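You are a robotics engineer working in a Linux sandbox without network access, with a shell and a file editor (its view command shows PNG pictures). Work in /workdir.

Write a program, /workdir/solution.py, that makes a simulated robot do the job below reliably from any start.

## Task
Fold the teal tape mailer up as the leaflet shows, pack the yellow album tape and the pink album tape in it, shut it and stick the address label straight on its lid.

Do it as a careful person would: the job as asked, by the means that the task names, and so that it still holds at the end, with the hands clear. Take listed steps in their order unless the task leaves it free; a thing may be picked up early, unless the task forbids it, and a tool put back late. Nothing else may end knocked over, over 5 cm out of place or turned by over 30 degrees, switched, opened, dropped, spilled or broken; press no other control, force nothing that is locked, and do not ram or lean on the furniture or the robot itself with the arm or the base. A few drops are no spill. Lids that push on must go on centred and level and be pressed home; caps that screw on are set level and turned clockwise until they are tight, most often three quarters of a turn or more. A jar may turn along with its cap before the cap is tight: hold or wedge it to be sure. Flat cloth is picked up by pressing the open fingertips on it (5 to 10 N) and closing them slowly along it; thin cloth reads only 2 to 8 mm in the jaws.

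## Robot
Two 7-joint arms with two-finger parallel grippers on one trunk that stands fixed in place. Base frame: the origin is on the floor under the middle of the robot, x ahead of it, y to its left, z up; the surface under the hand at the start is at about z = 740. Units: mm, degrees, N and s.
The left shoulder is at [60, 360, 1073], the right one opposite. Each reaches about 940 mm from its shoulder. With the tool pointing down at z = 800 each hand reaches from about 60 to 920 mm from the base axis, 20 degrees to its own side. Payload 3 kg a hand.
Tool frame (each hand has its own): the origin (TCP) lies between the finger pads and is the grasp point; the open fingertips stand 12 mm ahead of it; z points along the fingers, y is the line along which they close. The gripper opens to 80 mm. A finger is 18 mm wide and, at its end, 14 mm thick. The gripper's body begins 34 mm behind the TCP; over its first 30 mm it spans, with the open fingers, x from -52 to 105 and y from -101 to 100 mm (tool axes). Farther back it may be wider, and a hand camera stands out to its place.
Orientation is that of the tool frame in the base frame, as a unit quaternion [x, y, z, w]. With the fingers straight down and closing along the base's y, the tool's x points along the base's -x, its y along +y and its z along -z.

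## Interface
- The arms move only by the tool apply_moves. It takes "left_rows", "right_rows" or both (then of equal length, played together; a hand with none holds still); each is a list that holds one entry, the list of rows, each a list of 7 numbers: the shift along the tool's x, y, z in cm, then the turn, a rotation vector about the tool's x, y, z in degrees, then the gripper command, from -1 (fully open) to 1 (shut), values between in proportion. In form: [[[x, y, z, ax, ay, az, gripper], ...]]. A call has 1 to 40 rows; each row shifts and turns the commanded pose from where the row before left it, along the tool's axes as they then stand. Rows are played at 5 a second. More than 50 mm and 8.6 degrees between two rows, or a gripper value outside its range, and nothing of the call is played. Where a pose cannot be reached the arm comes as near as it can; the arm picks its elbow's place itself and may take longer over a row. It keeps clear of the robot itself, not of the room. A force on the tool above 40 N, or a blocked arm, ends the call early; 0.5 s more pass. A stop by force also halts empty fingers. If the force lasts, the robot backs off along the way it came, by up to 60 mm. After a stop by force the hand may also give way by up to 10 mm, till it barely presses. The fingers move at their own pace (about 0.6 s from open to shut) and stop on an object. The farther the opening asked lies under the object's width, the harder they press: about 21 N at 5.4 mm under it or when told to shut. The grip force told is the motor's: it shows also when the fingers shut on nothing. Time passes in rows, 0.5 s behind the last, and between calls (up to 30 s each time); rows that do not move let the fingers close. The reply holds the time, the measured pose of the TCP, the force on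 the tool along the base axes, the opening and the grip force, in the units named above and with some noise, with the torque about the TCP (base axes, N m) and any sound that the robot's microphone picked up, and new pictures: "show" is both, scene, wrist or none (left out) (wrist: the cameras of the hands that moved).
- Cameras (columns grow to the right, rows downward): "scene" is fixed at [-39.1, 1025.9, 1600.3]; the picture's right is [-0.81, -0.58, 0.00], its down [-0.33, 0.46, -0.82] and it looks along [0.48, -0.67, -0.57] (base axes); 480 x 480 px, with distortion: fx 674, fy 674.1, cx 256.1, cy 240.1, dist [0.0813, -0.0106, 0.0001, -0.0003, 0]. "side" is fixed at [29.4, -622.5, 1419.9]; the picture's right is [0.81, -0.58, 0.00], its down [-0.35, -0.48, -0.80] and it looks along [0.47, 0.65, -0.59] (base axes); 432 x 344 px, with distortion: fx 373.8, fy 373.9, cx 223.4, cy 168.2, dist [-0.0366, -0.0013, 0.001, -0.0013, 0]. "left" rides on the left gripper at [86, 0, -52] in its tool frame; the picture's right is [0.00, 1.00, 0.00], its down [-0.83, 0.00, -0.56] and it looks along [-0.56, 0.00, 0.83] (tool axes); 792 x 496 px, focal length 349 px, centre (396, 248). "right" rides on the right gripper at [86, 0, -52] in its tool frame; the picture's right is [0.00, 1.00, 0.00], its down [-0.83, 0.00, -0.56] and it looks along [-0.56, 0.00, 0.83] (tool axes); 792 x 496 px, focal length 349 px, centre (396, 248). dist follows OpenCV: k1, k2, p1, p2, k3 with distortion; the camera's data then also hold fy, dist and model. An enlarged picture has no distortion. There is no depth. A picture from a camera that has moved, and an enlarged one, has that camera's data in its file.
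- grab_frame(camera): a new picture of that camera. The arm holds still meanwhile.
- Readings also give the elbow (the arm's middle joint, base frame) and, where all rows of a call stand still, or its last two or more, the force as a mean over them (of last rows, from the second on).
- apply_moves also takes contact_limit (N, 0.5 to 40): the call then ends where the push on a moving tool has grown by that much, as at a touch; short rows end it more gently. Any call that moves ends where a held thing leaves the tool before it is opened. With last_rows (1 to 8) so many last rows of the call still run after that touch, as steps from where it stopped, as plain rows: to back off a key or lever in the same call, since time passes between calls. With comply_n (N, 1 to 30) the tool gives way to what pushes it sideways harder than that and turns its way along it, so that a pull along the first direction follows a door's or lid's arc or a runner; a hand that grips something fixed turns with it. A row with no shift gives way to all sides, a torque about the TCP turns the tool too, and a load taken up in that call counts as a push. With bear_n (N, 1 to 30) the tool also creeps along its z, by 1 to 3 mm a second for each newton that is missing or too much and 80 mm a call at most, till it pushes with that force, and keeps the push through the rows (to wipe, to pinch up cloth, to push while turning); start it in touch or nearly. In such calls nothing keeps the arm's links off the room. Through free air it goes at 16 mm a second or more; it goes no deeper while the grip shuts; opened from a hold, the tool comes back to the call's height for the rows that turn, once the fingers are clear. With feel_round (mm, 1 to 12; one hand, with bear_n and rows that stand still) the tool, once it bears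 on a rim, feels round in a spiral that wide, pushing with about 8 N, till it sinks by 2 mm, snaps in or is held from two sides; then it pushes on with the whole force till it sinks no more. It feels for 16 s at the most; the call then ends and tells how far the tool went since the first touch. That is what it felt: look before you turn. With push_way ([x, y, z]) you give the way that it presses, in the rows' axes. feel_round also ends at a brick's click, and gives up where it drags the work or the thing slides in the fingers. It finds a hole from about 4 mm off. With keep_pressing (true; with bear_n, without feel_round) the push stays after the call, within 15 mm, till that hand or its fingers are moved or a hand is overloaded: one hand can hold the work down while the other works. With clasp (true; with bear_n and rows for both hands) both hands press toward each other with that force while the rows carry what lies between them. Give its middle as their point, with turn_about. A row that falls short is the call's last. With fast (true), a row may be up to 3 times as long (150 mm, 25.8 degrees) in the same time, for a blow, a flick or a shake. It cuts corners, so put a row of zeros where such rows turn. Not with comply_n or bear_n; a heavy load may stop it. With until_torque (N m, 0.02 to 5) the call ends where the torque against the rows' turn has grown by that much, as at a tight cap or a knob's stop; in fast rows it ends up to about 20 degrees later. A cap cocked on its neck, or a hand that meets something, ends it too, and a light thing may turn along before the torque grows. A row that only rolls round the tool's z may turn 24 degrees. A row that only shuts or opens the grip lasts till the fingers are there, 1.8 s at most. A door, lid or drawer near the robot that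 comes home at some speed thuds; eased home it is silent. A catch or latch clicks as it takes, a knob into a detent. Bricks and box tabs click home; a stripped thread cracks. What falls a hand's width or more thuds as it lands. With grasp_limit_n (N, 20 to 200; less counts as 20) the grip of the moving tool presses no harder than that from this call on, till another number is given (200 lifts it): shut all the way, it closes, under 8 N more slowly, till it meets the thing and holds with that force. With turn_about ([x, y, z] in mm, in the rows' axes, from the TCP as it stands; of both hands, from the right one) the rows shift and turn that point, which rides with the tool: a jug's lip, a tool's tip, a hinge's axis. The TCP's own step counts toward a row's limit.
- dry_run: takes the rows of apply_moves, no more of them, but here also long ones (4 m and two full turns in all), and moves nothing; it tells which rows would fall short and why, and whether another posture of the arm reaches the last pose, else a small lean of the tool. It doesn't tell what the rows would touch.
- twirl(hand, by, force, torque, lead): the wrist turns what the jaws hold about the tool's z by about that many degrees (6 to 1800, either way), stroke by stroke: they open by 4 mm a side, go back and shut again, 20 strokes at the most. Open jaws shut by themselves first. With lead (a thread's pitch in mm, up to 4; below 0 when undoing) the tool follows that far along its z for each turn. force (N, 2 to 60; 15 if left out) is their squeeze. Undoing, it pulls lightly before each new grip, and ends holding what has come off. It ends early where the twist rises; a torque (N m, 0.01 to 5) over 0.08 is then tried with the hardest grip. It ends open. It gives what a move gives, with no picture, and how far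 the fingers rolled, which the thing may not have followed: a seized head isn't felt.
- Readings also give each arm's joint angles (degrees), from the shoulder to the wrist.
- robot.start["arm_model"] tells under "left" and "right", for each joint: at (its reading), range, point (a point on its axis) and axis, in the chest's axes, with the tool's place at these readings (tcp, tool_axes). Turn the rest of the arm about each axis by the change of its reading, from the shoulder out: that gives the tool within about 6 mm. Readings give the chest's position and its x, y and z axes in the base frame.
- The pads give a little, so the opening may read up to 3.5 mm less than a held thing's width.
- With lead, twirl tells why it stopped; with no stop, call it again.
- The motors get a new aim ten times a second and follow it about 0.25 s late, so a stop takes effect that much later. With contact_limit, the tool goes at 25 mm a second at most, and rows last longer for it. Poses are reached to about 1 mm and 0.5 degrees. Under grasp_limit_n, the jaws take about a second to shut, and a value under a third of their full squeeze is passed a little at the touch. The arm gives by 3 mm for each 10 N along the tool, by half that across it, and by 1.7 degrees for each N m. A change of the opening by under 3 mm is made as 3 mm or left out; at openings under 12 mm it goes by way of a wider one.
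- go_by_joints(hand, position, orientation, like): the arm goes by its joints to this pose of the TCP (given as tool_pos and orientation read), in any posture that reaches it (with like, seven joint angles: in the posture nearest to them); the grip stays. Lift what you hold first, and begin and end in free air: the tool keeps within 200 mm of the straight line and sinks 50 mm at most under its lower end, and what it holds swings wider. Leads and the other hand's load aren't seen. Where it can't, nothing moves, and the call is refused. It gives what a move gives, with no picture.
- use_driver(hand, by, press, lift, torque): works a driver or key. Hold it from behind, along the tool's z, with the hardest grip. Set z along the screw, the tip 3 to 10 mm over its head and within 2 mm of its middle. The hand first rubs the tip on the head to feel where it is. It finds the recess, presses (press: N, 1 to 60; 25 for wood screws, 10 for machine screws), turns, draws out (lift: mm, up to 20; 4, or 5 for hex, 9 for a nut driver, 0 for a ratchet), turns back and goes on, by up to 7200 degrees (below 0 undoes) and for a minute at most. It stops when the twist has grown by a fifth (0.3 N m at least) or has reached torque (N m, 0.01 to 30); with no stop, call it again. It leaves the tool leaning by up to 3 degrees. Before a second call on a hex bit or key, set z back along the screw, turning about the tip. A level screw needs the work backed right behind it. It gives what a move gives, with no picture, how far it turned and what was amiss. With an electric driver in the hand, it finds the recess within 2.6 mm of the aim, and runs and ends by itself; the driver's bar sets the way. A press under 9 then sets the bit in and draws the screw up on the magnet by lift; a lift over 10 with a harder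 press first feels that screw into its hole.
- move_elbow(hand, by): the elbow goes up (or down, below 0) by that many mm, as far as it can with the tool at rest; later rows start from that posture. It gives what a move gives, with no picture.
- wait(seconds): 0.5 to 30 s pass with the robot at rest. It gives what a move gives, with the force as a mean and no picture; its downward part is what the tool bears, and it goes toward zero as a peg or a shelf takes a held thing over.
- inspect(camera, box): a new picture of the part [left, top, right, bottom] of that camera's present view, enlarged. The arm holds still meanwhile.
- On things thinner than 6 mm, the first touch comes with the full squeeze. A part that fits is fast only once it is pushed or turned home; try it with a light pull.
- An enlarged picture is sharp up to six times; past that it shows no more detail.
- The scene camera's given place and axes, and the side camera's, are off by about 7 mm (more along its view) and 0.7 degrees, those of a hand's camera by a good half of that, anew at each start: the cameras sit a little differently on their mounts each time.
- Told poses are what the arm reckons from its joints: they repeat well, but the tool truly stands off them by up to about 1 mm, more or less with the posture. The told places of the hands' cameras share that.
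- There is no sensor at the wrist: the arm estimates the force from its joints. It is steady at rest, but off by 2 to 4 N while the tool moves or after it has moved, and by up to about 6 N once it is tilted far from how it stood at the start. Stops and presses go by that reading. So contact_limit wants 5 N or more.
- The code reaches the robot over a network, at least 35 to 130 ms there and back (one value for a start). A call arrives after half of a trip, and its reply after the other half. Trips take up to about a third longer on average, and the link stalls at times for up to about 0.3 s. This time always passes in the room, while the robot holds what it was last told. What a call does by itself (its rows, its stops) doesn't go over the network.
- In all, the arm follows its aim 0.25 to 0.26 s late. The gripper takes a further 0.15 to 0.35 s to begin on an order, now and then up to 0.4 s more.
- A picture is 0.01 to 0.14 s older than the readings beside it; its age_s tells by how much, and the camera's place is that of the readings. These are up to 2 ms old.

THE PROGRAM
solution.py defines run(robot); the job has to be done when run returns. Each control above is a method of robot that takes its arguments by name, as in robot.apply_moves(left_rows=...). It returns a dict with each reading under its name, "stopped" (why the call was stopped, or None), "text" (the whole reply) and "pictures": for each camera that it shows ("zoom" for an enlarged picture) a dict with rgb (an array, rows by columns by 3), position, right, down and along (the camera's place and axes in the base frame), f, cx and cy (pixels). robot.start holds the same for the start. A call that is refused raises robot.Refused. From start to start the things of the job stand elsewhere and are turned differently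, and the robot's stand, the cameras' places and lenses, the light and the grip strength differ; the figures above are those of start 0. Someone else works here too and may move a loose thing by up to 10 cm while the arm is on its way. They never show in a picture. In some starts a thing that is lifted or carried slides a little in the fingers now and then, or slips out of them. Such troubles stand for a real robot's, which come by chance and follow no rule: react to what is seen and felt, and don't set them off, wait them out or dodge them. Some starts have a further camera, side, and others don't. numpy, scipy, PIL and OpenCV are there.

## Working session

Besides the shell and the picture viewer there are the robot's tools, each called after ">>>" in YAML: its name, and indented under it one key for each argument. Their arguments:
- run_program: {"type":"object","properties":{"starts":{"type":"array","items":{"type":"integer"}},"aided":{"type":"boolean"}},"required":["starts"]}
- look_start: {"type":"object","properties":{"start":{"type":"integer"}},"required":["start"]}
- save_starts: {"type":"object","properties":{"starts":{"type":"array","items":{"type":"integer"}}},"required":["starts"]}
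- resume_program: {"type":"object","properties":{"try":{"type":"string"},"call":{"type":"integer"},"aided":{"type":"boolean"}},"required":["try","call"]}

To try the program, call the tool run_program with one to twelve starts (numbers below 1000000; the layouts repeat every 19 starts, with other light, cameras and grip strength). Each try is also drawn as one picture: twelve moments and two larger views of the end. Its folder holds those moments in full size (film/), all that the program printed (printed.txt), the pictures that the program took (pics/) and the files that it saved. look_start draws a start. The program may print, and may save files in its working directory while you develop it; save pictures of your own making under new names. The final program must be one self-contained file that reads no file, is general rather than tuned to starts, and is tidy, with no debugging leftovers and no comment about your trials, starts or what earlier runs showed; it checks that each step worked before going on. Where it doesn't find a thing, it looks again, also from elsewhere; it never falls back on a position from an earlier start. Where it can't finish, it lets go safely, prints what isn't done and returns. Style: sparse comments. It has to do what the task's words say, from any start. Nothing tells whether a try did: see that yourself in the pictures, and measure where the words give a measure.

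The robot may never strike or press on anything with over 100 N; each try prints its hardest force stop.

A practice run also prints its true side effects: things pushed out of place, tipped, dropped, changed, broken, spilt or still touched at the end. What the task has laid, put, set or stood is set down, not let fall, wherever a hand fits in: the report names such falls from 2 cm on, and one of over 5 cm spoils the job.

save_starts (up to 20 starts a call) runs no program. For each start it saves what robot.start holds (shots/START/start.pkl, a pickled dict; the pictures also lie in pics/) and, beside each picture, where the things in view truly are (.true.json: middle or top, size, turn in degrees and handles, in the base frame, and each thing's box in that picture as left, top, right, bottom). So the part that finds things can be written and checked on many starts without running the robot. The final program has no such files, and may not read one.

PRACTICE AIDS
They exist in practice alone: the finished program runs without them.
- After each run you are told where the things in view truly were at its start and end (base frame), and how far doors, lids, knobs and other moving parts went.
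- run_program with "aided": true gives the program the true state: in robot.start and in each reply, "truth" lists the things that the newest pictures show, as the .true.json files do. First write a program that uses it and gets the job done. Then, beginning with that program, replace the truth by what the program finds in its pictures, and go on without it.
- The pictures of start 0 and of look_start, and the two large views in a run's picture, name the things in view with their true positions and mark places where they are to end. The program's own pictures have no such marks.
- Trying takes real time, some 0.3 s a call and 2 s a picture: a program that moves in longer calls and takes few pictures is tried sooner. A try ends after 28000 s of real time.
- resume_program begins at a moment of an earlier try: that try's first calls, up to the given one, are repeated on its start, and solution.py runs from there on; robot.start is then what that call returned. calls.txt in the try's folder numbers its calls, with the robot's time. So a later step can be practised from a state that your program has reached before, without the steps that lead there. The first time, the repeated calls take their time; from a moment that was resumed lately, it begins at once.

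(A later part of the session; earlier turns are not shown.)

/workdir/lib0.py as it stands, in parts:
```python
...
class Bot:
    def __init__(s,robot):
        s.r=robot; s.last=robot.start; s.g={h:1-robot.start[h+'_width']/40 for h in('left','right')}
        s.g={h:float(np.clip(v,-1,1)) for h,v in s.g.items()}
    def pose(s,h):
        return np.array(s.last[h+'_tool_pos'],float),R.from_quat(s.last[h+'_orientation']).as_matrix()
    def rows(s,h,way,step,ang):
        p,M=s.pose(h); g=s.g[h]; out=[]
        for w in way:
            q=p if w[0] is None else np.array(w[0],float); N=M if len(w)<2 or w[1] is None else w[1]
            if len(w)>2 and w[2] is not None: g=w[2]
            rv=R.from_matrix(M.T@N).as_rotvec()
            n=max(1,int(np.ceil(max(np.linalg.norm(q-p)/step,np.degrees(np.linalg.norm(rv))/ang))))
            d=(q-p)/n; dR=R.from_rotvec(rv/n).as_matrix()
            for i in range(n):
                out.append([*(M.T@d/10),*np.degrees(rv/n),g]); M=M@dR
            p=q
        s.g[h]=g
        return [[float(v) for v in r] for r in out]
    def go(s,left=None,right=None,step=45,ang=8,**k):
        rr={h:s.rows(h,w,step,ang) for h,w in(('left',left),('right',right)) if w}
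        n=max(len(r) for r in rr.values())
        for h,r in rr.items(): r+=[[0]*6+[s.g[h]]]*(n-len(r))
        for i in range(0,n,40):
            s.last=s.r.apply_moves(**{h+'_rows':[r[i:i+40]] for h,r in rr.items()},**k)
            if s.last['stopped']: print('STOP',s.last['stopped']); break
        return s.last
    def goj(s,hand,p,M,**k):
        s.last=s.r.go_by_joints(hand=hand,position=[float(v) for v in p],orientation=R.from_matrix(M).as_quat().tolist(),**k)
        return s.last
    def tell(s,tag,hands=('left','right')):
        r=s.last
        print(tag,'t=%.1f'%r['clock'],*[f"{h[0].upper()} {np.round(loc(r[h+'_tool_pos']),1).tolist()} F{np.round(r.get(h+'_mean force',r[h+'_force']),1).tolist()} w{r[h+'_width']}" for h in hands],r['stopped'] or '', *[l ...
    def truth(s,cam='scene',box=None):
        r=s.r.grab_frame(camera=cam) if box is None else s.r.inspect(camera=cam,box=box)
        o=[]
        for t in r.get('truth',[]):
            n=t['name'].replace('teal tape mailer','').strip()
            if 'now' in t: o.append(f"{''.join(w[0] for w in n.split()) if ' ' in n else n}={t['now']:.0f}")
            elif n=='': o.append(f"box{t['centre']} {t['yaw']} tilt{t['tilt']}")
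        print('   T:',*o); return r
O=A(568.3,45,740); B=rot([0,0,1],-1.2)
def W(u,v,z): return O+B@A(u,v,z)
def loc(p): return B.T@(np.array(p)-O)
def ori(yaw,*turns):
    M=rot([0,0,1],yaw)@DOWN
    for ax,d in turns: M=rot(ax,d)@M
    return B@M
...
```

```bash
cd /workdir; cat runs/005*/printed.txt | grep -v "^chest"
```

```text
up t=3.0 L [0.1, 125.1, 199.8] F[-1.2, 1.1, 2.0] w0.0 R [-99.8, -100.0, 200.4] F[0.7, -1.3, 0.2] w79.9 
clock: 3.0
left_tool_pos: [571.0, 170.1, 939.8]
left_orientation: [0.715, 0.699, -0.001, 0.0]
left_force: [-1.2, 1.1, 2.0]
left_moment: [-0.09, 0.09, 0.01]
left_width: 0.0
left_grip_force: 16.5
left_joint angles: [8.6, 9.9, 11.8, 127.1, -2.8, 43.2, -69.0]
left_elbow: [189.8, 323.1, 1370.0]
right_tool_pos: [466.4, -52.9, 940.4]
right_orientation: [-0.699, 0.714, -0.024, 0.025]
right_force: [0.7, -1.3, 0.2]
right_moment: [0.05, 0.03, 0.05]
right_width: 79.9
right_grip_force: 0.0
right_joint angles: [24.4, 3.4, 13.1, 136.7, -5.3, 36.9, -47.3]
right_elbow: [143.1, -301.9, 1384.1]
left joints allow a turn about the tool's z of: [140.0, -190.0]
right joints allow a turn about the tool's z of: [160.0, -160.0]
True 16
near t=4.6 L [-0.4, 124.7, 21.9] F[-0.4, 0.4, 0.4] w0.0 R [-85.4, -50.5, 25.5] F[-0.7, 0.4, -0.5] w79.9 
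press t=6.3 L [0.1, 125.2, 15.1] F[-3.3, 0.7, 9.4] w0.0 R [-85.7, -50.6, 24.8] F[-0.6, 0.4, -0.8] w79.9 
clock: 6.3
left_tool_pos: [571.0, 170.2, 755.1]
left_orientation: [0.714, 0.7, 0.0, 0.001]
left_force: [-4.3, 0.9, 11.4]
left_mean force: [-3.34, 0.72, 9.4]
left_still pressing with: 12
left_moment: [0.11, 0.11, 0.04]
left_width: 0.0
left_grip_force: 16.4
left_joint angles: [11.8, 33.8, 7.3, 125.4, -11.1, 21.3, -62.9]
left_elbow: [296.2, 300.1, 1290.0]
right_tool_pos: [481.6, -3.8, 764.8]
right_orientation: [-0.699, 0.714, -0.024, 0.024]
right_force: [-0.6, 0.4, -0.8]
right_mean force: [-0.63, 0.39, -0.78]
right_moment: [-0.12, -0.01, 0.06]
right_width: 79.9
right_grip_force: 0.1
right_joint angles: [31.6, 32.8, 7.1, 126.0, -19.1, 19.2, -33.4]
right_elbow: [259.1, -225.9, 1293.8]
left joints allow a turn about the tool's z of: [180.0, -130.0]
r1 t=7.6 L [0.1, 125.2, 15.1] F[-4.7, 0.9, 12.1] w0.0 R [-84.7, -50.1, 15.9] F[-0.8, -3.2, 8.9] w79.9 
r2 t=8.3 L [0.1, 125.2, 15.1] F[-4.3, 1.0, 11.5] w0.0 R [-84.7, -50.2, 15.1] F[-2.9, -6.0, 17.2] w79.9 
wait t=9.4 L [0.1, 125.2, 15.1] F[-4.0, 1.2, 12.1] w0.0 R [-84.7, -50.1, 15.0] F[-2.8, -6.0, 17.2] w79.9 
zero t=10.5 L [0.1, 125.1, 15.1] F[-4.0, 1.2, 12.0] w0.0 R [-84.7, -50.1, 15.0] F[-2.9, -5.9, 17.2] w79.9 
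r3 t=11.3 L [0.2, 125.1, 15.1] F[-3.4, 1.3, 11.6] w0.0 R [-85.0, -49.9, 16.4] F[-3.1, -6.3, 20.5] w79.9 
   T: box[569.0, 45.0, 741.0] -91.0 tilt0 low=-0 lwt=0 fw=0 rfe=-0 liw=-0 lfe=0 lbe=0 row=-0 rwt=0 bw=-0 riw=0
   T: box[569.0, 45.0, 741.0] -91.0 tilt0 low=-0 lwt=0 fw=0 rfe=-0 liw=-0 lfe=0 lbe=0 row=-0 rwt=0 bw=-0 riw=0
```

```bash
cd /workdir; python3 - <<'E'
s=open('lib0.py').read()
s=s.replace("""        s.g={h:float(np.clip(v,-1,1)) for h,v in s.g.items()}
""","""        s.g={h:float(np.clip(v,-1,1)) for h,v in s.g.items()}
        s.c={h:s.pose(h) for h in s.g}
    def sync(s,*hs):
        for h in hs or('left','right'): s.c[h]=s.pose(h)
""")
s=s.replace("p,M=s.pose(h); g=s.g[h]","p,M=s.c[h]; g=s.g[h]")
s=s.replace("        s.g[h]=g\n","        s.g[h]=g; s.c[h]=(p,M)\n")
s=s.replace("if s.last['stopped']: print('STOP',s.last['stopped']); break","if s.last['stopped']: print('STOP',s.last['stopped']); s.sync(*rr); break")
s=s.replace("""**k)
        return s.last
    def tell""","""**k)
        s.sync(hand); return s.last
    def tell""")
s=s.replace("r['stopped'] or '', *[","r['stopped'] or '', s.tr(r), *[")
s=s.replace("""        o=[]
        for t in r.get""","""        print('   T:',s.tr(r)); return r
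    def tr(s,r):
        o=[]
        for t in r.get""")
s=s.replace("""        print('   T:',*o); return r""","""        return ' '.join(x for x in o if x[-2:] not in('=0','-0'))""")
open('lib0.py','w').write(s)
E
cat lib0.py > solution.py; cat >> solution.py <<'E'
def run(robot):
    b=Bot(robot)
    ML=ori(-90); MR=ori(90)
    b.go(left=[(W(0,125,200),ML,1)],right=[(W(-100,-100,200),MR,1)]); b.tell('up')
    b.go(left=[(W(0,125,22),ML,1)],right=[(W(-137,-30,20),MR,1)]); b.tell('near')
    b.last=robot.apply_moves(left_rows=[[[0,0,0,0,0,0,1]]*6],bear_n=15,keep_pressing=True); b.tell('press')
    b.go(right=[(W(-137,-30,11),)],step=5); b.tell('r1')
    z0=loc(b.pose('right')[0])[2]
    b.go(right=[(W(-137,-30,z0+0.3),)],step=5); b.tell('r2')
    for u in (-133,-132,-131,-130,-129):
        b.go(right=[(W(u,-30,z0+0.3),)],step=5); b.tell('u%d'%u)
    r=-56.5-(-129+14)
    for a in (5,10,20,30,45,60):
        t=np.radians(a)
        b.go(right=[(W(-56.5-r*np.cos(t)-14,-30,z0+0.3+r*np.sin(t)),)],step=4); b.tell('a%d'%a)
    b.truth()
E
```

```text
(no output)
```

>>> run_program:
  starts: [0]
  aided: true

```text
start 0: the program ran to its end; ended at 19 s after 17 calls; force stops 0; side effects: tape mailer front is still touched; tape mailer left side is still touched; picture: runs/006_start0/film.png
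truly, at the start (base frame, mm): teal tape mailer middle [568.0, 45.0, 741.0], turned -91.0 degrees; yellow album tape middle [468.0, -349.0, 783.0], turned -136.0 degrees; teal tape mailer inside top [572.0, 45.0, 743.0], turned -91.0 degrees; pink album tape middle [516.0, -400.0, 783.0], turned -136.0 degrees; address label middle [470.0, 382.0, 815.0], turned -85.0 degrees; teal tape mailer left wall top middle [572.0, 198.0, 741.0], turned to 0.0 degrees (shut 90.0, open 0.0); teal tape mailer left outer wall middle [571.0, 164.0, 741.0], turned to -0.0 degrees (shut 90.0, open 0.0); teal tape mailer left inner wall middle [573.0, 231.0, 741.0], turned to 0.0 degrees (shut 90.0, open 0.0); teal tape mailer left back ear middle [657.0, 153.0, 741.0], turned to 0.0 degrees (shut 90.0, open 0.0); teal tape mailer left front ear middle [485.0, 156.0, 741.0], turned to -0.0 degrees (shut 90.0, open 0.0); tape holder middle [492.0, -375.0, 751.0], turned -136.0 degrees; teal tape mailer left lid wing middle [744.0, 140.0, 741.0], turned to 0.0 degrees (shut 90.0, open 0.0); mailer leaflet middle [766.0, 390.0, 873.0], turned -88.0 degrees; teal tape mailer back wall middle [656.0, 43.0, 741.0], turned to -0.0 degrees (shut 90.0, open 0.0); label feeder middle [508.0, 385.0, 777.0], turned -85.0 degrees; teal tape mailer front wall middle [482.0, 47.0, 741.0], turned to 0.0 degrees (shut 90.0, open 0.0)
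truly, at the end (base frame, mm): teal tape mailer middle [590.0, 49.0, 769.0], turned -84.0 degrees; yellow album tape middle [468.0, -349.0, 783.0], turned -136.0 degrees; teal tape mailer inside top [594.0, 50.0, 771.0], turned -84.0 degrees; pink album tape middle [516.0, -400.0, 783.0], turned -136.0 degrees; address label middle [470.0, 382.0, 815.0], turned -85.0 degrees; teal tape mailer left outer wall middle [578.0, 164.0, 743.0], turned to 14.8 degrees (shut 90.0, open 0.0); teal tape mailer left wall top middle [574.0, 197.0, 741.0], turned to 2.2 degrees (shut 90.0, open 0.0); teal tape mailer front wall middle [505.0, 41.0, 775.0], turned to 10.2 degrees (shut 90.0, open 0.0); teal tape mailer left inner wall middle [570.0, 230.0, 742.0], turned to -0.0 degrees (shut 90.0, open 0.0); teal tape mailer left front ear middle [495.0, 147.0, 748.0], turned to 12.9 degrees (shut 90.0, open 0.0); teal tape mailer left back ear middle [664.0, 164.0, 744.0], turned to 13.1 degrees (shut 90.0, open 0.0); teal tape mailer right front ear middle [517.0, -63.0, 806.0], turned to -0.0 degrees (shut 90.0, open 0.0); teal tape mailer back wall middle [677.0, 59.0, 771.0], turned to 2.3 degrees (shut 90.0, open 0.0); teal tape mailer right outer wall middle [603.0, -64.0, 804.0], turned to -0.0 degrees (shut 90.0, open 0.0); teal tape mailer left lid wing middle [752.0, 165.0, 747.0], turned to 5.8 degrees (shut 90.0, open 0.0); teal tape mailer right wall top middle [606.0, -96.0, 814.0], turned to -0.0 degrees (shut 90.0, open 0.0)
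truly, parts that move: teal tape mailer left wall top turns from 90 (shut) to 0 (open) degrees: 0 at the start, 0 to 2.2 on the way, 2.2 at the end; teal tape mailer left outer wall turns from 90 (shut) to 0 (open) degrees: -0 at the start, -0 to 14.8 on the way, 14.8 at the end; teal tape mailer left inner wall turns from 90 (shut) to 0 (open) degrees: 0 at the start, 0 to 0 on the way, -0 at the end; teal tape mailer left back ear turns from 90 (shut) to 0 (open) degrees: 0 at the start, 0 to 13.1 on the way, 13.1 at the end; teal tape mailer left front ear turns from 90 (shut) to 0 (open) degrees: -0 at the start, -0 to 12.9 on the way, 12.9 at the end; teal tape mailer left lid wing turns from 90 (shut) to 0 (open) degrees: 0 at the start, 0 to 5.8 on the way, 5.8 at the end; teal tape mailer back wall turns from 90 (shut) to 0 (open) degrees: -0 at the start, -0 to 2.3 on the way, 2.3 at the end; teal tape mailer front wall turns from 90 (shut) to 0 (open) degrees: 0 at the start, 0 to 12.5 on the way, 10.2 at the end
, -100.4, 199.7] F[0.4, -1.7, -0.3] w0.0  box[568.0, 45.0, 741.0] -91.0 tilt0
near t=4.6 L [-0.7, 124.4, 21.0] F[0.2, 0.7, -0.2] w0.0 R [-137.4, -30.6, 19.9] F[-0.7, 0.0, -0.8] w0.0  box[568.0, 45.0, 741.0] -91.0 tilt0
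press t=6.3 L [1.1, 125.2, 15.4] F[-3.4, 1.8, 12.8] w0.0 R [-137.5, -30.8, 20.1] F[-0.5, -0.0, -1.1] w0.0  box[569.0, 45.0, 741.0] -91.0 tilt0
r1 t=7.3 L [1.1, 125.2, 15.4] F[-2.7, 2.1, 13.1] w0.0 R [-136.9, -30.5, 12.5] F[-2.1, -2.4, 4.4] w0.0  box[569.0, 45.0, 741.0] -91.0 tilt0
r2 t=8.2 L [1.1, 125.2, 15.4] F[-4.3, 2.6, 16.2] w0.0 R [-137.2, -30.5, 12.6] F[-0.6, -0.8, -0.5] w0.0  box[569.0, 45.0, 741.0] -91.0 tilt0
u-133 t=8.9 L [1.1, 125.2, 15.4] F[-4.7, 2.6, 16.8] w0.0 R [-132.9, -30.1, 12.9] F[-0.6, -0.1, -0.4] w0.0  box[569.0, 45.0, 741.0] -91.0 tilt0
u-132 t=9.7 L [1.1, 125.2, 15.4] F[-3.9, 2.0, 15.8] w0.0 R [-132.1, -30.6, 12.9] F[-0.6, -0.8, -0.3] w0.0  box[569.0, 45.0, 741.0] -91.0 tilt0
u-131 t=10.4 L [1.1, 125.2, 15.4] F[-4.2, 2.4, 16.1] w0.0 R [-132.2, -30.5, 12.9] F[-0.6, -0.7, -0.2] w0.0  box[569.0, 45.0, 741.0] -91.0 tilt0
u-130 t=11.2 L [1.2, 125.1, 15.4] F[-2.7, 1.9, 13.2] w0.0 R [-130.8, -30.7, 12.8] F[-1.8, -1.1, 0.1] w0.0  box[569.0, 45.0, 742.0] -91.0 tilt0
u-129 t=11.9 L [1.3, 125.1, 15.4] F[-1.8, 0.3, 15.1] w0.0 R [-130.2, -31.1, 13.0] F[-3.2, -1.0, -0.1] w0.0  box[569.0, 44.0, 741.0] -91.0 tilt0
a5 t=12.9 L [1.3, 125.1, 15.4] F[-1.7, 0.3, 15.1] w0.0 R [-129.8, -31.0, 16.8] F[-2.6, -2.0, -1.1] w0.0  box[569.0, 44.0, 742.0] -91.0 tilt1 low=1 fw=2 lbe=1
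a10 t=13.8 L [1.6, 124.9, 15.4] F[-1.5, 0.1, 14.4] w0.0 R [-129.0, -31.2, 22.3] F[-1.8, -2.5, -0.7] w0.0  box[570.0, 44.0, 745.0] -91.0 tilt2 low=2 fw=4 lbe=2 lfe=2 llw=2
a20 t=15.0 L [2.1, 124.7, 15.0] F[-0.4, -0.3, 14.3] w0.0 R [-126.6, -31.1, 31.6] F[-2.3, -2.8, -1.7] w0.0  box[572.0, 45.0, 750.0] -90.0 tilt6 low=6 fw=6 lbe=5 lfe=5 bw=1 llw=3
a30 t=16.2 L [2.8, 124.5, 15.4] F[1.3, -0.9, 13.8] w0.0 R [-122.9, -31.0, 41.4] F[-3.5, -2.9, -3.6] w0.0  box[575.0, 45.0, 756.0] -89.0 tilt9 low=9 fw=8 lfe=8 lbe=8 bw=2 llw=4
a45 t=17.5 L [4.0, 124.1, 15.4] F[3.9, -1.4, 15.7] w0.0 R [-114.5, -32.3, 52.3] F[-6.4, -5.1, -3.1] w0.0  box[581.0, 45.0, 761.0] -87.0 tilt12 low=12 lwt=1 fw=12 lfe=10 lbe=10 bw=2 llw=4
a60 t=18.9 L [6.3, 125.0, 16.3] F[8.2, 1.4, 14.6] w0.0 R [-102.5, -33.6, 61.1] F[-8.8, -7.3, -2.9] w0.0  box[590.0, 49.0, 769.0] -84.0 tilt17 low=15 lwt=2 fw=10 lfe=13 lbe=13 bw=2 llw=6
   T: box[590.0, 49.0, 769.0] -84.0 tilt17 low=15 lwt=2 fw=10 lfe=13 lbe=13 bw=2 llw=6
```

```bash
cd /workdir; cat lib0.py > solution.py; cat >> solution.py <<'E'
def run(robot):
    b=Bot(robot)
    ML=ori(-179); MR=ori(90)
    b.go(left=[(W(30,100,250),ori(-90),1),(W(30,62,200),ML,1)],right=[(W(-100,-120,200),MR,1)]); b.tell('up')
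    b.go(left=[(W(30,62,20),ML,1)],right=[(W(-137,-75,20),MR,1)]); b.tell('near')
    b.last=robot.apply_moves(left_rows=[[[0,0,0,0,0,0,1]]*6],bear_n=25,keep_pressing=True); b.tell('press')
    v=-75; H=['right']
    b.go(right=[(W(-137,v,11),)],step=5); b.tell('r1',H)
    z0=loc(b.pose('right')[0])[2]
    b.go(right=[(W(-137,v,z0+0.3),),(W(-129,v,z0+0.3),)],step=4); b.tell('r2',H)
    r=-56.5-(-129+14)
    def P(a,r): 
        t=np.radians(a); return (W(-56.5-r*np.cos(t)-14,v,z0+0.3+r*np.sin(t)),)
    for a in (10,20,30,45):
        b.go(right=[P(a-5,r),P(a,r)],step=4); b.tell('a%d'%a,H)
    def Q(u,z): return (W(u-14,v,z+12),)
    def back(u,z):
        b.go(right=[Q(u,z)],step=8); b.tell('  back',H)
    back(-125,45); b.last=robot.wait(seconds=5); b.tell('  wait',H)
    b.go(right=[Q(-125,10),Q(-105,20),Q(-75,35)],step=6); b.tell('60',H)
    back(-125,30)
    b.go(right=[Q(-125,20),Q(-100,25),Q(-58,40)],step=6); b.tell('90',H)
    back(-120,40); b.last=robot.wait(seconds=5); b.tell('  wait',H)
    b.go(right=[Q(-110,30),Q(-58,40),Q(-35,40)],step=6); b.tell('120',H)
    back(-110,40); b.last=robot.wait(seconds=5); b.tell('  wait',H)
    b.go(right=[Q(-58,40),Q(-35,40),Q(-20,25)],step=6); b.tell('145',H)
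    b.go(right=[Q(-35,45)],step=6);back(-110,45); b.last=robot.wait(seconds=5); b.tell('  wait',H)
    b.last=robot.wait(seconds=20); b.tell('  wait',H)
E
```

```text
(no output)
```

>>> run_program:
  starts: [0]
  aided: true

```text
start 0: the program ran to its end; ended at 88 s after 24 calls; force stops 0; side effects: tape mailer is still touched; picture: runs/007_start0/film.png
truly, at the start (base frame, mm): teal tape mailer middle [568.0, 45.0, 741.0], turned -91.0 degrees; yellow album tape middle [468.0, -349.0, 783.0], turned -136.0 degrees; teal tape mailer inside top [572.0, 45.0, 743.0], turned -91.0 degrees; pink album tape middle [516.0, -400.0, 783.0], turned -136.0 degrees; address label middle [470.0, 382.0, 815.0], turned -85.0 degrees; teal tape mailer left wall top middle [572.0, 198.0, 741.0], turned to 0.0 degrees (shut 90.0, open 0.0); teal tape mailer left outer wall middle [571.0, 164.0, 741.0], turned to -0.0 degrees (shut 90.0, open 0.0); teal tape mailer left inner wall middle [573.0, 231.0, 741.0], turned to 0.0 degrees (shut 90.0, open 0.0); teal tape mailer left back ear middle [657.0, 153.0, 741.0], turned to 0.0 degrees (shut 90.0, open 0.0); teal tape mailer left front ear middle [485.0, 156.0, 741.0], turned to -0.0 degrees (shut 90.0, open 0.0); tape holder middle [492.0, -375.0, 751.0], turned -136.0 degrees; teal tape mailer left lid wing middle [744.0, 140.0, 741.0], turned to 0.0 degrees (shut 90.0, open 0.0); mailer leaflet middle [766.0, 390.0, 873.0], turned -88.0 degrees; teal tape mailer back wall middle [656.0, 43.0, 741.0], turned to -0.0 degrees (shut 90.0, open 0.0); label feeder middle [508.0, 385.0, 777.0], turned -85.0 degrees; teal tape mailer front wall middle [482.0, 47.0, 741.0], turned to 0.0 degrees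 (shut 90.0, open 0.0)
truly, at the end (base frame, mm): teal tape mailer middle [571.0, 44.0, 741.0], turned -91.0 degrees; yellow album tape middle [468.0, -349.0, 783.0], turned -136.0 degrees; teal tape mailer inside top [575.0, 44.0, 743.0], turned -91.0 degrees; pink album tape middle [516.0, -400.0, 783.0], turned -136.0 degrees; address label middle [470.0, 382.0, 815.0], turned -85.0 degrees; teal tape mailer left outer wall middle [573.0, 163.0, 741.0], turned to 0.0 degrees (shut 90.0, open 0.0); teal tape mailer left back ear middle [659.0, 152.0, 742.0], turned to 0.0 degrees (shut 90.0, open 0.0); teal tape mailer right front ear middle [483.0, -64.0, 742.0], turned to -0.0 degrees (shut 90.0, open 0.0); teal tape mailer back wall middle [658.0, 42.0, 741.0], turned to 0.0 degrees (shut 90.0, open 0.0); teal tape mailer left wall top middle [574.0, 197.0, 742.0], turned to -0.0 degrees (shut 90.0, open 0.0); teal tape mailer front wall middle [484.0, 46.0, 742.0], turned to 0.7 degrees (shut 90.0, open 0.0); teal tape mailer left front ear middle [487.0, 155.0, 742.0], turned to -0.0 degrees (shut 90.0, open 0.0); teal tape mailer left inner wall middle [574.0, 230.0, 742.0], turned to -0.0 degrees (shut 90.0, open 0.0); teal tape mailer right outer wall middle [568.0, -75.0, 742.0], turned to -0.0 degrees (shut 90.0, open 0.0); teal tape mailer left lid wing middle [746.0, 140.0, 741.0], turned to 0.0 degrees (shut 90.0, open 0.0); teal tape mailer lid middle [743.0, 40.0, 742.0], turned to -0.0 degrees (shut 90.0, open 0.0)
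truly, parts that move: teal tape mailer left wall top turns from 90 (shut) to 0 (open) degrees: 0 at the start, 0 to 0 on the way, -0 at the end; teal tape mailer left outer wall turns from 90 (shut) to 0 (open) degrees: -0 at the start, -0 to -0 on the way, 0 at the end; teal tape mailer left inner wall turns from 90 (shut) to 0 (open) degrees: 0 at the start, 0 to 0 on the way, -0 at the end; teal tape mailer left back ear turns from 90 (shut) to 0 (open) degrees: 0 at the start, 0 to 0 on the way, 0 at the end; teal tape mailer left front ear turns from 90 (shut) to 0 (open) degrees: -0 at the start, -0 to -0 on the way, -0 at the end; teal tape mailer left lid wing turns from 90 (shut) to 0 (open) degrees: 0 at the start, 0 to 0 on the way, 0 at the end; teal tape mailer back wall turns from 90 (shut) to 0 (open) degrees: -0 at the start, -0 to -0 on the way, 0 at the end; teal tape mailer front wall turns from 90 (shut) to 0 (open) degrees: 0 at the start, 0 to 0.7 on the way, 0.7 at the end
up t=5.4 L [29.8, 61.5, 200.3] F[-1.1, 0.3, 0.5] w0.0 R [-100.0, -119.6, 199.4] F[0.3, -1.5, -0.6] w0.0  box[568.0, 45.0, 741.0] -91.0 tilt0
near t=7.0 L [29.8, 61.3, 19.3] F[-0.3, 0.2, 1.0] w0.0 R [-137.9, -74.8, 19.5] F[-0.9, -1.7, -0.6] w0.0  box[568.0, 45.0, 741.0] -91.0 tilt0
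press t=8.7 L [30.5, 61.3, 15.0] F[-6.2, 2.6, 19.3] w0.0 R [-137.9, -75.3, 20.2] F[-0.3, -2.0, -0.7] w0.0  box[569.0, 45.0, 741.0] -91.0 tilt0
r1 t=9.7 R [-137.8, -74.9, 12.5] F[-0.1, -1.6, 3.1] w0.0  box[569.0, 44.0, 741.0] -91.0 tilt0
r2 t=10.8 R [-129.9, -75.4, 12.8] F[-2.8, -1.5, 1.0] w0.0  box[569.0, 44.0, 741.0] -91.0 tilt0
a10 t=12.2 R [-128.4, -75.0, 22.7] F[0.4, -0.3, -0.3] w0.0  box[570.0, 44.0, 741.0] -91.0 tilt0 fw=1
a20 t=13.5 R [-125.6, -75.2, 32.7] F[0.0, -0.6, -0.7] w0.0  box[570.0, 44.0, 741.0] -91.0 tilt0 fw=1
a30 t=15.6 R [-122.0, -75.3, 41.1] F[0.5, -1.2, -1.8] w0.0  box[570.0, 44.0, 741.0] -91.0 tilt0 fw=1
a45 t=17.9 R [-111.8, -75.1, 53.7] F[0.6, -1.4, -1.4] w0.0  box[570.0, 44.0, 741.0] -91.0 tilt0 fw=1
  back t=19.3 R [-139.0, -75.0, 56.5] F[0.7, -2.3, -0.5] w0.0  box[570.0, 44.0, 741.0] -91.0 tilt0 fw=1
  wait t=24.9 R [-139.4, -75.0, 56.8] F[0.5, -2.1, -0.5] w0.0  box[570.0, 44.0, 741.0] -91.0 tilt0 fw=1
60 t=28.6 R [-89.2, -75.0, 46.9] F[0.2, 0.4, -1.4] w0.0  box[570.0, 44.0, 741.0] -91.0 tilt0 fw=1
  back t=30.6 R [-139.4, -74.8, 41.9] F[-0.8, 0.9, -2.3] w0.0  box[570.0, 44.0, 741.0] -91.0 tilt0 fw=1
90 t=34.1 R [-71.3, -75.6, 52.2] F[-0.6, -1.3, -0.7] w0.0  box[570.0, 44.0, 741.0] -91.0 tilt0 fw=1
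  back t=36.3 R [-133.2, -75.9, 52.3] F[2.2, -1.0, 0.6] w0.0  box[570.0, 44.0, 741.0] -91.0 tilt0 fw=1
  wait t=41.8 R [-132.9, -75.8, 52.4] F[2.2, -0.7, 0.6] w0.0  box[570.0, 44.0, 741.0] -91.0 tilt0 fw=1
120 t=45.6 R [-48.0, -75.3, 51.6] F[0.8, -0.5, -1.3] w0.0  box[570.0, 44.0, 741.0] -91.0 tilt0 fw=1
  back t=48.1 R [-122.6, -75.1, 52.3] F[0.5, 0.2, 0.6] w0.0  box[570.0, 44.0, 741.0] -91.0 tilt0 fw=1
  wait t=53.7 R [-122.5, -75.3, 52.1] F[0.4, 0.3, 0.6] w0.0  box[570.0, 44.0, 741.0] -91.0 tilt0 fw=1
145 t=57.7 R [-33.2, -75.4, 37.2] F[-0.3, -0.7, -0.3] w0.0  box[570.0, 44.0, 741.0] -91.0 tilt0 fw=1
  back t=61.8 R [-123.1, -75.1, 56.7] F[-0.5, -0.8, -1.2] w0.0  box[571.0, 44.0, 741.0] -91.0 tilt0 fw=1
  wait t=67.3 R [-123.4, -75.2, 56.9] F[-0.8, -0.7, -1.1] w0.0  box[571.0, 44.0, 741.0] -91.0 tilt0 fw=1
  wait t=87.9 R [-123.4, -75.2, 56.9] F[-0.9, -0.6, -1.0] w0.0  box[571.0, 44.0, 741.0] -91.0 tilt0 fw=1
```

```bash
cd /workdir; head -8 runs/007*/printed.txt
```

```text
up t=5.4 L [29.8, 61.5, 200.3] F[-1.1, 0.3, 0.5] w0.0 R [-100.0, -119.6, 199.4] F[0.3, -1.5, -0.6] w0.0  box[568.0, 45.0, 741.0] -91.0 tilt0
near t=7.0 L [29.8, 61.3, 19.3] F[-0.3, 0.2, 1.0] w0.0 R [-137.9, -74.8, 19.5] F[-0.9, -1.7, -0.6] w0.0  box[568.0, 45.0, 741.0] -91.0 tilt0
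press t=8.7 L [30.5, 61.3, 15.0] F[-6.2, 2.6, 19.3] w0.0 R [-137.9, -75.3, 20.2] F[-0.3, -2.0, -0.7] w0.0  box[569.0, 45.0, 741.0] -91.0 tilt0
r1 t=9.7 R [-137.8, -74.9, 12.5] F[-0.1, -1.6, 3.1] w0.0  box[569.0, 44.0, 741.0] -91.0 tilt0
r2 t=10.8 R [-129.9, -75.4, 12.8] F[-2.8, -1.5, 1.0] w0.0  box[569.0, 44.0, 741.0] -91.0 tilt0
a10 t=12.2 R [-128.4, -75.0, 22.7] F[0.4, -0.3, -0.3] w0.0  box[570.0, 44.0, 741.0] -91.0 tilt0 fw=1
a20 t=13.5 R [-125.6, -75.2, 32.7] F[0.0, -0.6, -0.7] w0.0  box[570.0, 44.0, 741.0] -91.0 tilt0 fw=1
a30 t=15.6 R [-122.0, -75.3, 41.1] F[0.5, -1.2, -1.8] w0.0  box[570.0, 44.0, 741.0] -91.0 tilt0 fw=1
```

```bash
cd /workdir; cat lib0.py > solution.py; cat >> solution.py <<'E'
def run(robot):
    b=Bot(robot)
    ML=ori(-179); MR=ori(90)
    b.go(left=[(W(30,100,250),ori(-90),1),(W(30,62,200),ML,1)],right=[(W(-100,-120,200),MR,1)])
    b.go(left=[(W(30,62,20),ML,1)],right=[(W(-137,-75,20),MR,1)])
    b.last=robot.apply_moves(left_rows=[[[0,0,0,0,0,0,1]]*6],bear_n=25,keep_pressing=True)
    v=-75; H=['right']
    z0=12.5
    b.go(right=[(W(-135,v,z0+0.3),),(W(-131,v,z0+0.3),)],step=4); b.tell('r2',H)
    way=(MR.T@B@X).tolist()
    b.go(right=[(None,)]*4,bear_n=7,push_way=way); b.tell('bear'); 
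    p=loc(b.c['right'][0])
    def P(a,r=61): 
        t=np.radians(a); return (W(p[0]+r*(1-np.cos(t)),v,p[2]+r*np.sin(t)),)
    for a in (10,20,30,45):
        b.go(right=[P(a-5),P(a)],step=4,bear_n=7,push_way=way); b.tell('a%d'%a)
    b.sync('right')
    def Q(u,z): return (W(u-14,v,z+12),)
    def back(u,z):
        b.go(right=[Q(u,z)],step=15); b.tell('  back',H)
    back(-125,45); b.last=robot.wait(seconds=2); b.tell('  wait',H)
    if float(b.tr(b.last).split('fw=')[-1].split()[0])<12: return
    b.go(right=[Q(-125,2),Q(-105,15),Q(-75,35)],step=10); b.tell('60',H)
    back(-125,30)
    b.go(right=[Q(-125,10),Q(-100,20),Q(-58,40)],step=10); b.tell('90',H)
    back(-120,40); b.last=robot.wait(seconds=2); b.tell('  wait',H)
E
```

```text
(no output)
```

>>> run_program:
  starts: [0]
  aided: true

```text
start 0: the program crashed; ended at 20 s after 11 calls; force stops 1, the hardest at 40 N; side effects: tape mailer is still touched; picture: runs/008_start0/film.png
truly, at the start (base frame, mm): teal tape mailer middle [568.0, 45.0, 741.0], turned -91.0 degrees; yellow album tape middle [468.0, -349.0, 783.0], turned -136.0 degrees; teal tape mailer inside top [572.0, 45.0, 743.0], turned -91.0 degrees; pink album tape middle [516.0, -400.0, 783.0], turned -136.0 degrees; address label middle [470.0, 382.0, 815.0], turned -85.0 degrees; teal tape mailer left wall top middle [572.0, 198.0, 741.0], turned to 0.0 degrees (shut 90.0, open 0.0); teal tape mailer left outer wall middle [571.0, 164.0, 741.0], turned to -0.0 degrees (shut 90.0, open 0.0); teal tape mailer left inner wall middle [573.0, 231.0, 741.0], turned to 0.0 degrees (shut 90.0, open 0.0); teal tape mailer left back ear middle [657.0, 153.0, 741.0], turned to 0.0 degrees (shut 90.0,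 open 0.0); teal tape mailer left front ear middle [485.0, 156.0, 741.0], turned to -0.0 degrees (shut 90.0, open 0.0); tape holder middle [492.0, -375.0, 751.0], turned -136.0 degrees; teal tape mailer left lid wing middle [744.0, 140.0, 741.0], turned to 0.0 degrees (shut 90.0, open 0.0); mailer leaflet middle [766.0, 390.0, 873.0], turned -88.0 degrees; teal tape mailer back wall middle [656.0, 43.0, 741.0], turned to -0.0 degrees (shut 90.0, open 0.0); label feeder middle [508.0, 385.0, 777.0], turned -85.0 degrees; teal tape mailer front wall middle [482.0, 47.0, 741.0], turned to 0.0 degrees (shut 90.0, open 0.0)
truly, at the end (base frame, mm): teal tape mailer middle [586.0, 47.0, 741.0], turned -88.0 degrees; yellow album tape middle [468.0, -349.0, 783.0], turned -136.0 degrees; teal tape mailer inside top [590.0, 47.0, 743.0], turned -88.0 degrees; pink album tape middle [516.0, -400.0, 783.0], turned -136.0 degrees; address label middle [470.0, 382.0, 815.0], turned -85.0 degrees; teal tape mailer left outer wall middle [581.0, 166.0, 742.0], turned to 0.2 degrees (shut 90.0, open 0.0); teal tape mailer left back ear middle [667.0, 160.0, 742.0], turned to 1.1 degrees (shut 90.0, open 0.0); teal tape mailer back wall middle [673.0, 50.0, 741.0], turned to -0.0 degrees (shut 90.0, open 0.0); teal tape mailer left wall top middle [580.0, 200.0, 742.0], turned to -0.0 degrees (shut 90.0, open 0.0); teal tape mailer right front ear middle [504.0, -66.0, 742.0], turned to -0.0 degrees (shut 90.0, open 0.0); teal tape mailer front wall middle [499.0, 44.0, 742.0], turned to 0.4 degrees (shut 90.0, open 0.0); teal tape mailer left front ear middle [496.0, 154.0, 742.0], turned to 0.0 degrees (shut 90.0, open 0.0); teal tape mailer left inner wall middle [578.0, 233.0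, 742.0], turned to -0.0 degrees (shut 90.0, open 0.0); teal tape mailer left lid wing middle [755.0, 153.0, 742.0], turned to 1.3 degrees (shut 90.0, open 0.0); teal tape mailer lid middle [758.0, 54.0, 742.0], turned to 0.1 degrees (shut 90.0, open 0.0); teal tape mailer right outer wall middle [590.0, -72.0, 742.0], turned to 0.1 degrees (shut 90.0, open 0.0)
truly, parts that move: teal tape mailer left wall top turns from 90 (shut) to 0 (open) degrees: 0 at the start, 0 to 0 on the way, -0 at the end; teal tape mailer left outer wall turns from 90 (shut) to 0 (open) degrees: -0 at the start, -0 to 2.1 on the way, 0.2 at the end; teal tape mailer left inner wall turns from 90 (shut) to 0 (open) degrees: 0 at the start, 0 to 0 on the way, -0 at the end; teal tape mailer left back ear turns from 90 (shut) to 0 (open) degrees: 0 at the start, 0 to 1.9 on the way, 1.1 at the end; teal tape mailer left front ear turns from 90 (shut) to 0 (open) degrees: -0 at the start, -0 to -0 on the way, 0 at the end; teal tape mailer left lid wing turns from 90 (shut) to 0 (open) degrees: 0 at the start, 0 to 1.8 on the way, 1.3 at the end; teal tape mailer back wall turns from 90 (shut) to 0 (open) degrees: -0 at the start, -0 to 3.1 on the way, -0 at the end; teal tape mailer front wall turns from 90 (shut) to 0 (open) degrees: 0 at the start, 0 to 11.5 on the way, 0.4 at the end
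r2 t=9.1 R [-131.2, -74.9, 12.8] F[0.2, -0.5, -1.2] w0.0  box[569.0, 45.0, 742.0] -91.0 tilt0
bear t=10.4 L [29.5, 61.5, 15.3] F[-0.9, -0.4, 1.2] w0.0 R [-121.1, -74.9, 12.9] F[0.1, -1.9, -0.8] w0.0  box[577.0, 46.0, 742.0] -90.0 tilt0
a10 t=11.8 L [30.5, 61.9, 16.5] F[1.5, 1.1, 4.5] w0.0 R [-115.0, -75.5, 22.6] F[-3.0, -3.5, -2.1] w0.0  box[582.0, 47.0, 743.0] -89.0 tilt1 fw=4 bw=1
a20 t=13.2 L [30.9, 61.8, 17.6] F[3.7, 1.3, 4.4] w0.0 R [-110.7, -76.5, 32.5] F[-5.0, -3.9, -1.9] w0.0  box[584.0, 47.0, 745.0] -88.0 tilt3 low=1 lbe=1 fw=8 bw=2 llw=1
a30 t=14.5 L [32.1, 62.1, 18.9] F[4.6, 2.2, 7.1] w0.0 R [-107.8, -76.3, 41.7] F[-5.3, -3.9, -2.9] w0.0  box[585.0, 48.0, 748.0] -88.0 tilt4 low=2 lbe=2 fw=12 bw=3 llw=2
a45 t=16.1 L [29.4, 61.3, 15.5] F[-0.6, 0.6, 0.2] w0.0 R [-97.1, -74.7, 56.0] F[-1.3, -1.2, -2.6] w0.0  box[585.0, 47.0, 742.0] -88.0 tilt0 lbe=1 llw=1
  back t=17.2 R [-138.8, -75.5, 57.5] F[0.7, -1.2, -0.7] w0.0  box[586.0, 47.0, 741.0] -88.0 tilt0 lbe=1 llw=1
  wait t=19.8 R [-138.7, -75.6, 57.3] F[0.6, -1.1, -0.7] w0.0  box[586.0, 47.0, 741.0] -88.0 tilt0 lbe=1 llw=1
Traceback (most recent call last):
  File "solution.py", line 93, in run
    if float(b.tr(b.last).split('fw=')[-1].split()[0])<12: return
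       ~~~~~^^^^^^^^^^^^^^^^^^^^^^^^^^^^^^^^^^^^^^^^^^
ValueError: could not convert string to float: 'box[586.0,'
```

```bash
cd /workdir; python3 - <<'E'
s=open('solution.py').read()
s=s.replace("b.last=robot.apply_moves(left_rows=[[[0,0,0,0,0,0,1]]*6],bear_n=25,keep_pressing=True)","b.go(left=[(W(30,62,8),)],step=4); b.tell('press')")
s=s.replace("if float(b.tr(b.last).split('fw=')[-1].split()[0])<12: return","if 'fw=' not in b.tr(b.last): return")
open('solution.py','w').write(s)
E
```

```text
(no output)
```

>>> run_program:
  starts: [0]
  aided: true

```text
start 0: the program ran to its end; ended at 20 s after 11 calls; force stops 0; side effects: tape mailer is still touched; picture: runs/009_start0/film.png
truly, at the start (base frame, mm): teal tape mailer middle [568.0, 45.0, 741.0], turned -91.0 degrees; yellow album tape middle [468.0, -349.0, 783.0], turned -136.0 degrees; teal tape mailer inside top [572.0, 45.0, 743.0], turned -91.0 degrees; pink album tape middle [516.0, -400.0, 783.0], turned -136.0 degrees; address label middle [470.0, 382.0, 815.0], turned -85.0 degrees; teal tape mailer left wall top middle [572.0, 198.0, 741.0], turned to 0.0 degrees (shut 90.0, open 0.0); teal tape mailer left outer wall middle [571.0, 164.0, 741.0], turned to -0.0 degrees (shut 90.0, open 0.0); teal tape mailer left inner wall middle [573.0, 231.0, 741.0], turned to 0.0 degrees (shut 90.0, open 0.0); teal tape mailer left back ear middle [657.0, 153.0, 741.0], turned to 0.0 degrees (shut 90.0, open 0.0); teal tape mailer left front ear middle [485.0, 156.0, 741.0], turned to -0.0 degrees (shut 90.0, open 0.0); tape holder middle [492.0, -375.0, 751.0], turned -136.0 degrees; teal tape mailer left lid wing middle [744.0, 140.0, 741.0], turned to 0.0 degrees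 (shut 90.0, open 0.0); mailer leaflet middle [766.0, 390.0, 873.0], turned -88.0 degrees; teal tape mailer back wall middle [656.0, 43.0, 741.0], turned to -0.0 degrees (shut 90.0, open 0.0); label feeder middle [508.0, 385.0, 777.0], turned -85.0 degrees; teal tape mailer front wall middle [482.0, 47.0, 741.0], turned to 0.0 degrees (shut 90.0, open 0.0)
truly, at the end (base frame, mm): teal tape mailer middle [573.0, 44.0, 741.0], turned -90.0 degrees; yellow album tape middle [468.0, -349.0, 783.0], turned -136.0 degrees; teal tape mailer inside top [577.0, 44.0, 743.0], turned -90.0 degrees; pink album tape middle [516.0, -400.0, 783.0], turned -136.0 degrees; address label middle [470.0, 382.0, 815.0], turned -85.0 degrees; teal tape mailer left outer wall middle [572.0, 163.0, 742.0], turned to 0.0 degrees (shut 90.0, open 0.0); teal tape mailer left back ear middle [658.0, 154.0, 742.0], turned to 0.0 degrees (shut 90.0, open 0.0); teal tape mailer back wall middle [660.0, 44.0, 741.0], turned to 0.0 degrees (shut 90.0, open 0.0); teal tape mailer right front ear middle [488.0, -67.0, 742.0], turned to 0.0 degrees (shut 90.0, open 0.0); teal tape mailer left wall top middle [572.0, 196.0, 742.0], turned to -0.0 degrees (shut 90.0, open 0.0); teal tape mailer front wall middle [486.0, 43.0, 742.0], turned to -0.0 degrees (shut 90.0, open 0.0); teal tape mailer left front ear middle [487.0, 153.0, 742.0], turned to 0.0 degrees (shut 90.0, open 0.0); teal tape mailer left inner wall middle [572.0, 230.0, 742.0], turned to -0.0 degrees (shut 90.0, open 0.0); teal tape mailer left lid wing middle [746.0, 144.0, 742.0], turned to 0.0 degrees (shut 90.0, open 0.0); teal tape mailer lid middle [745.0, 44.0, 741.0], turned to -0.0 degrees (shut 90.0, open 0.0); teal tape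 mailer right outer wall middle [574.0, -75.0, 742.0], turned to 0.0 degrees (shut 90.0, open 0.0)
truly, parts that move: teal tape mailer left wall top turns from 90 (shut) to 0 (open) degrees: 0 at the start, 0 to 0 on the way, -0 at the end; teal tape mailer left outer wall turns from 90 (shut) to 0 (open) degrees: -0 at the start, -0 to -0 on the way, 0 at the end; teal tape mailer left inner wall turns from 90 (shut) to 0 (open) degrees: 0 at the start, 0 to 0 on the way, -0 at the end; teal tape mailer left back ear turns from 90 (shut) to 0 (open) degrees: 0 at the start, 0 to 0 on the way, 0 at the end; teal tape mailer left front ear turns from 90 (shut) to 0 (open) degrees: -0 at the start, -0 to -0 on the way, 0 at the end; teal tape mailer left lid wing turns from 90 (shut) to 0 (open) degrees: 0 at the start, 0 to 0 on the way, 0 at the end; teal tape mailer back wall turns from 90 (shut) to 0 (open) degrees: -0 at the start, -0 to -0 on the way, 0 at the end; teal tape mailer front wall turns from 90 (shut) to 0 (open) degrees: 0 at the start, 0 to 8.1 on the way, -0 at the end
press t=8.1 L [30.5, 61.8, 15.1] F[-5.2, 2.3, 15.4] w0.0 R [-137.7, -75.1, 20.0] F[-0.4, -1.7, -0.8] w0.0  box[569.0, 44.0, 741.0] -91.0 tilt0
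r2 t=9.2 R [-130.9, -75.4, 13.0] F[0.0, -0.3, -1.1] w0.0  box[569.0, 44.0, 741.0] -91.0 tilt0
bear t=10.6 L [31.9, 61.5, 15.2] F[-2.2, 2.4, 16.3] w0.0 R [-127.5, -76.5, 12.6] F[-3.9, -2.8, 0.5] w0.0  box[571.0, 44.0, 741.0] -91.0 tilt0
a10 t=12.0 L [32.2, 61.4, 15.2] F[0.2, 2.3, 16.4] w0.0 R [-125.5, -76.9, 21.4] F[-4.7, -4.1, -2.7] w0.0  box[572.0, 44.0, 742.0] -90.0 tilt0 fw=8
a20 t=13.3 L [32.9, 61.4, 15.4] F[1.4, 1.5, 16.3] w0.0 R [-119.9, -75.1, 33.4] F[0.0, 0.0, -0.6] w0.0  box[573.0, 44.0, 741.0] -90.0 tilt0
a30 t=14.7 L [32.9, 61.4, 15.4] F[1.4, 1.3, 16.1] w0.0 R [-106.3, -74.8, 43.0] F[0.1, -1.3, -1.2] w0.0  box[573.0, 44.0, 741.0] -90.0 tilt0
a45 t=16.2 L [32.9, 61.4, 15.4] F[1.6, 1.4, 15.6] w0.0 R [-85.8, -75.7, 55.9] F[-0.7, -1.2, -2.6] w0.0  box[573.0, 44.0, 741.0] -90.0 tilt0
  back t=17.6 R [-138.2, -74.0, 57.0] F[0.0, -0.8, -0.8] w0.0  box[573.0, 44.0, 741.0] -90.0 tilt0
  wait t=20.2 R [-138.2, -74.1, 56.8] F[-0.2, -0.7, -0.8] w0.0  box[573.0, 44.0, 741.0] -90.0 tilt0
```

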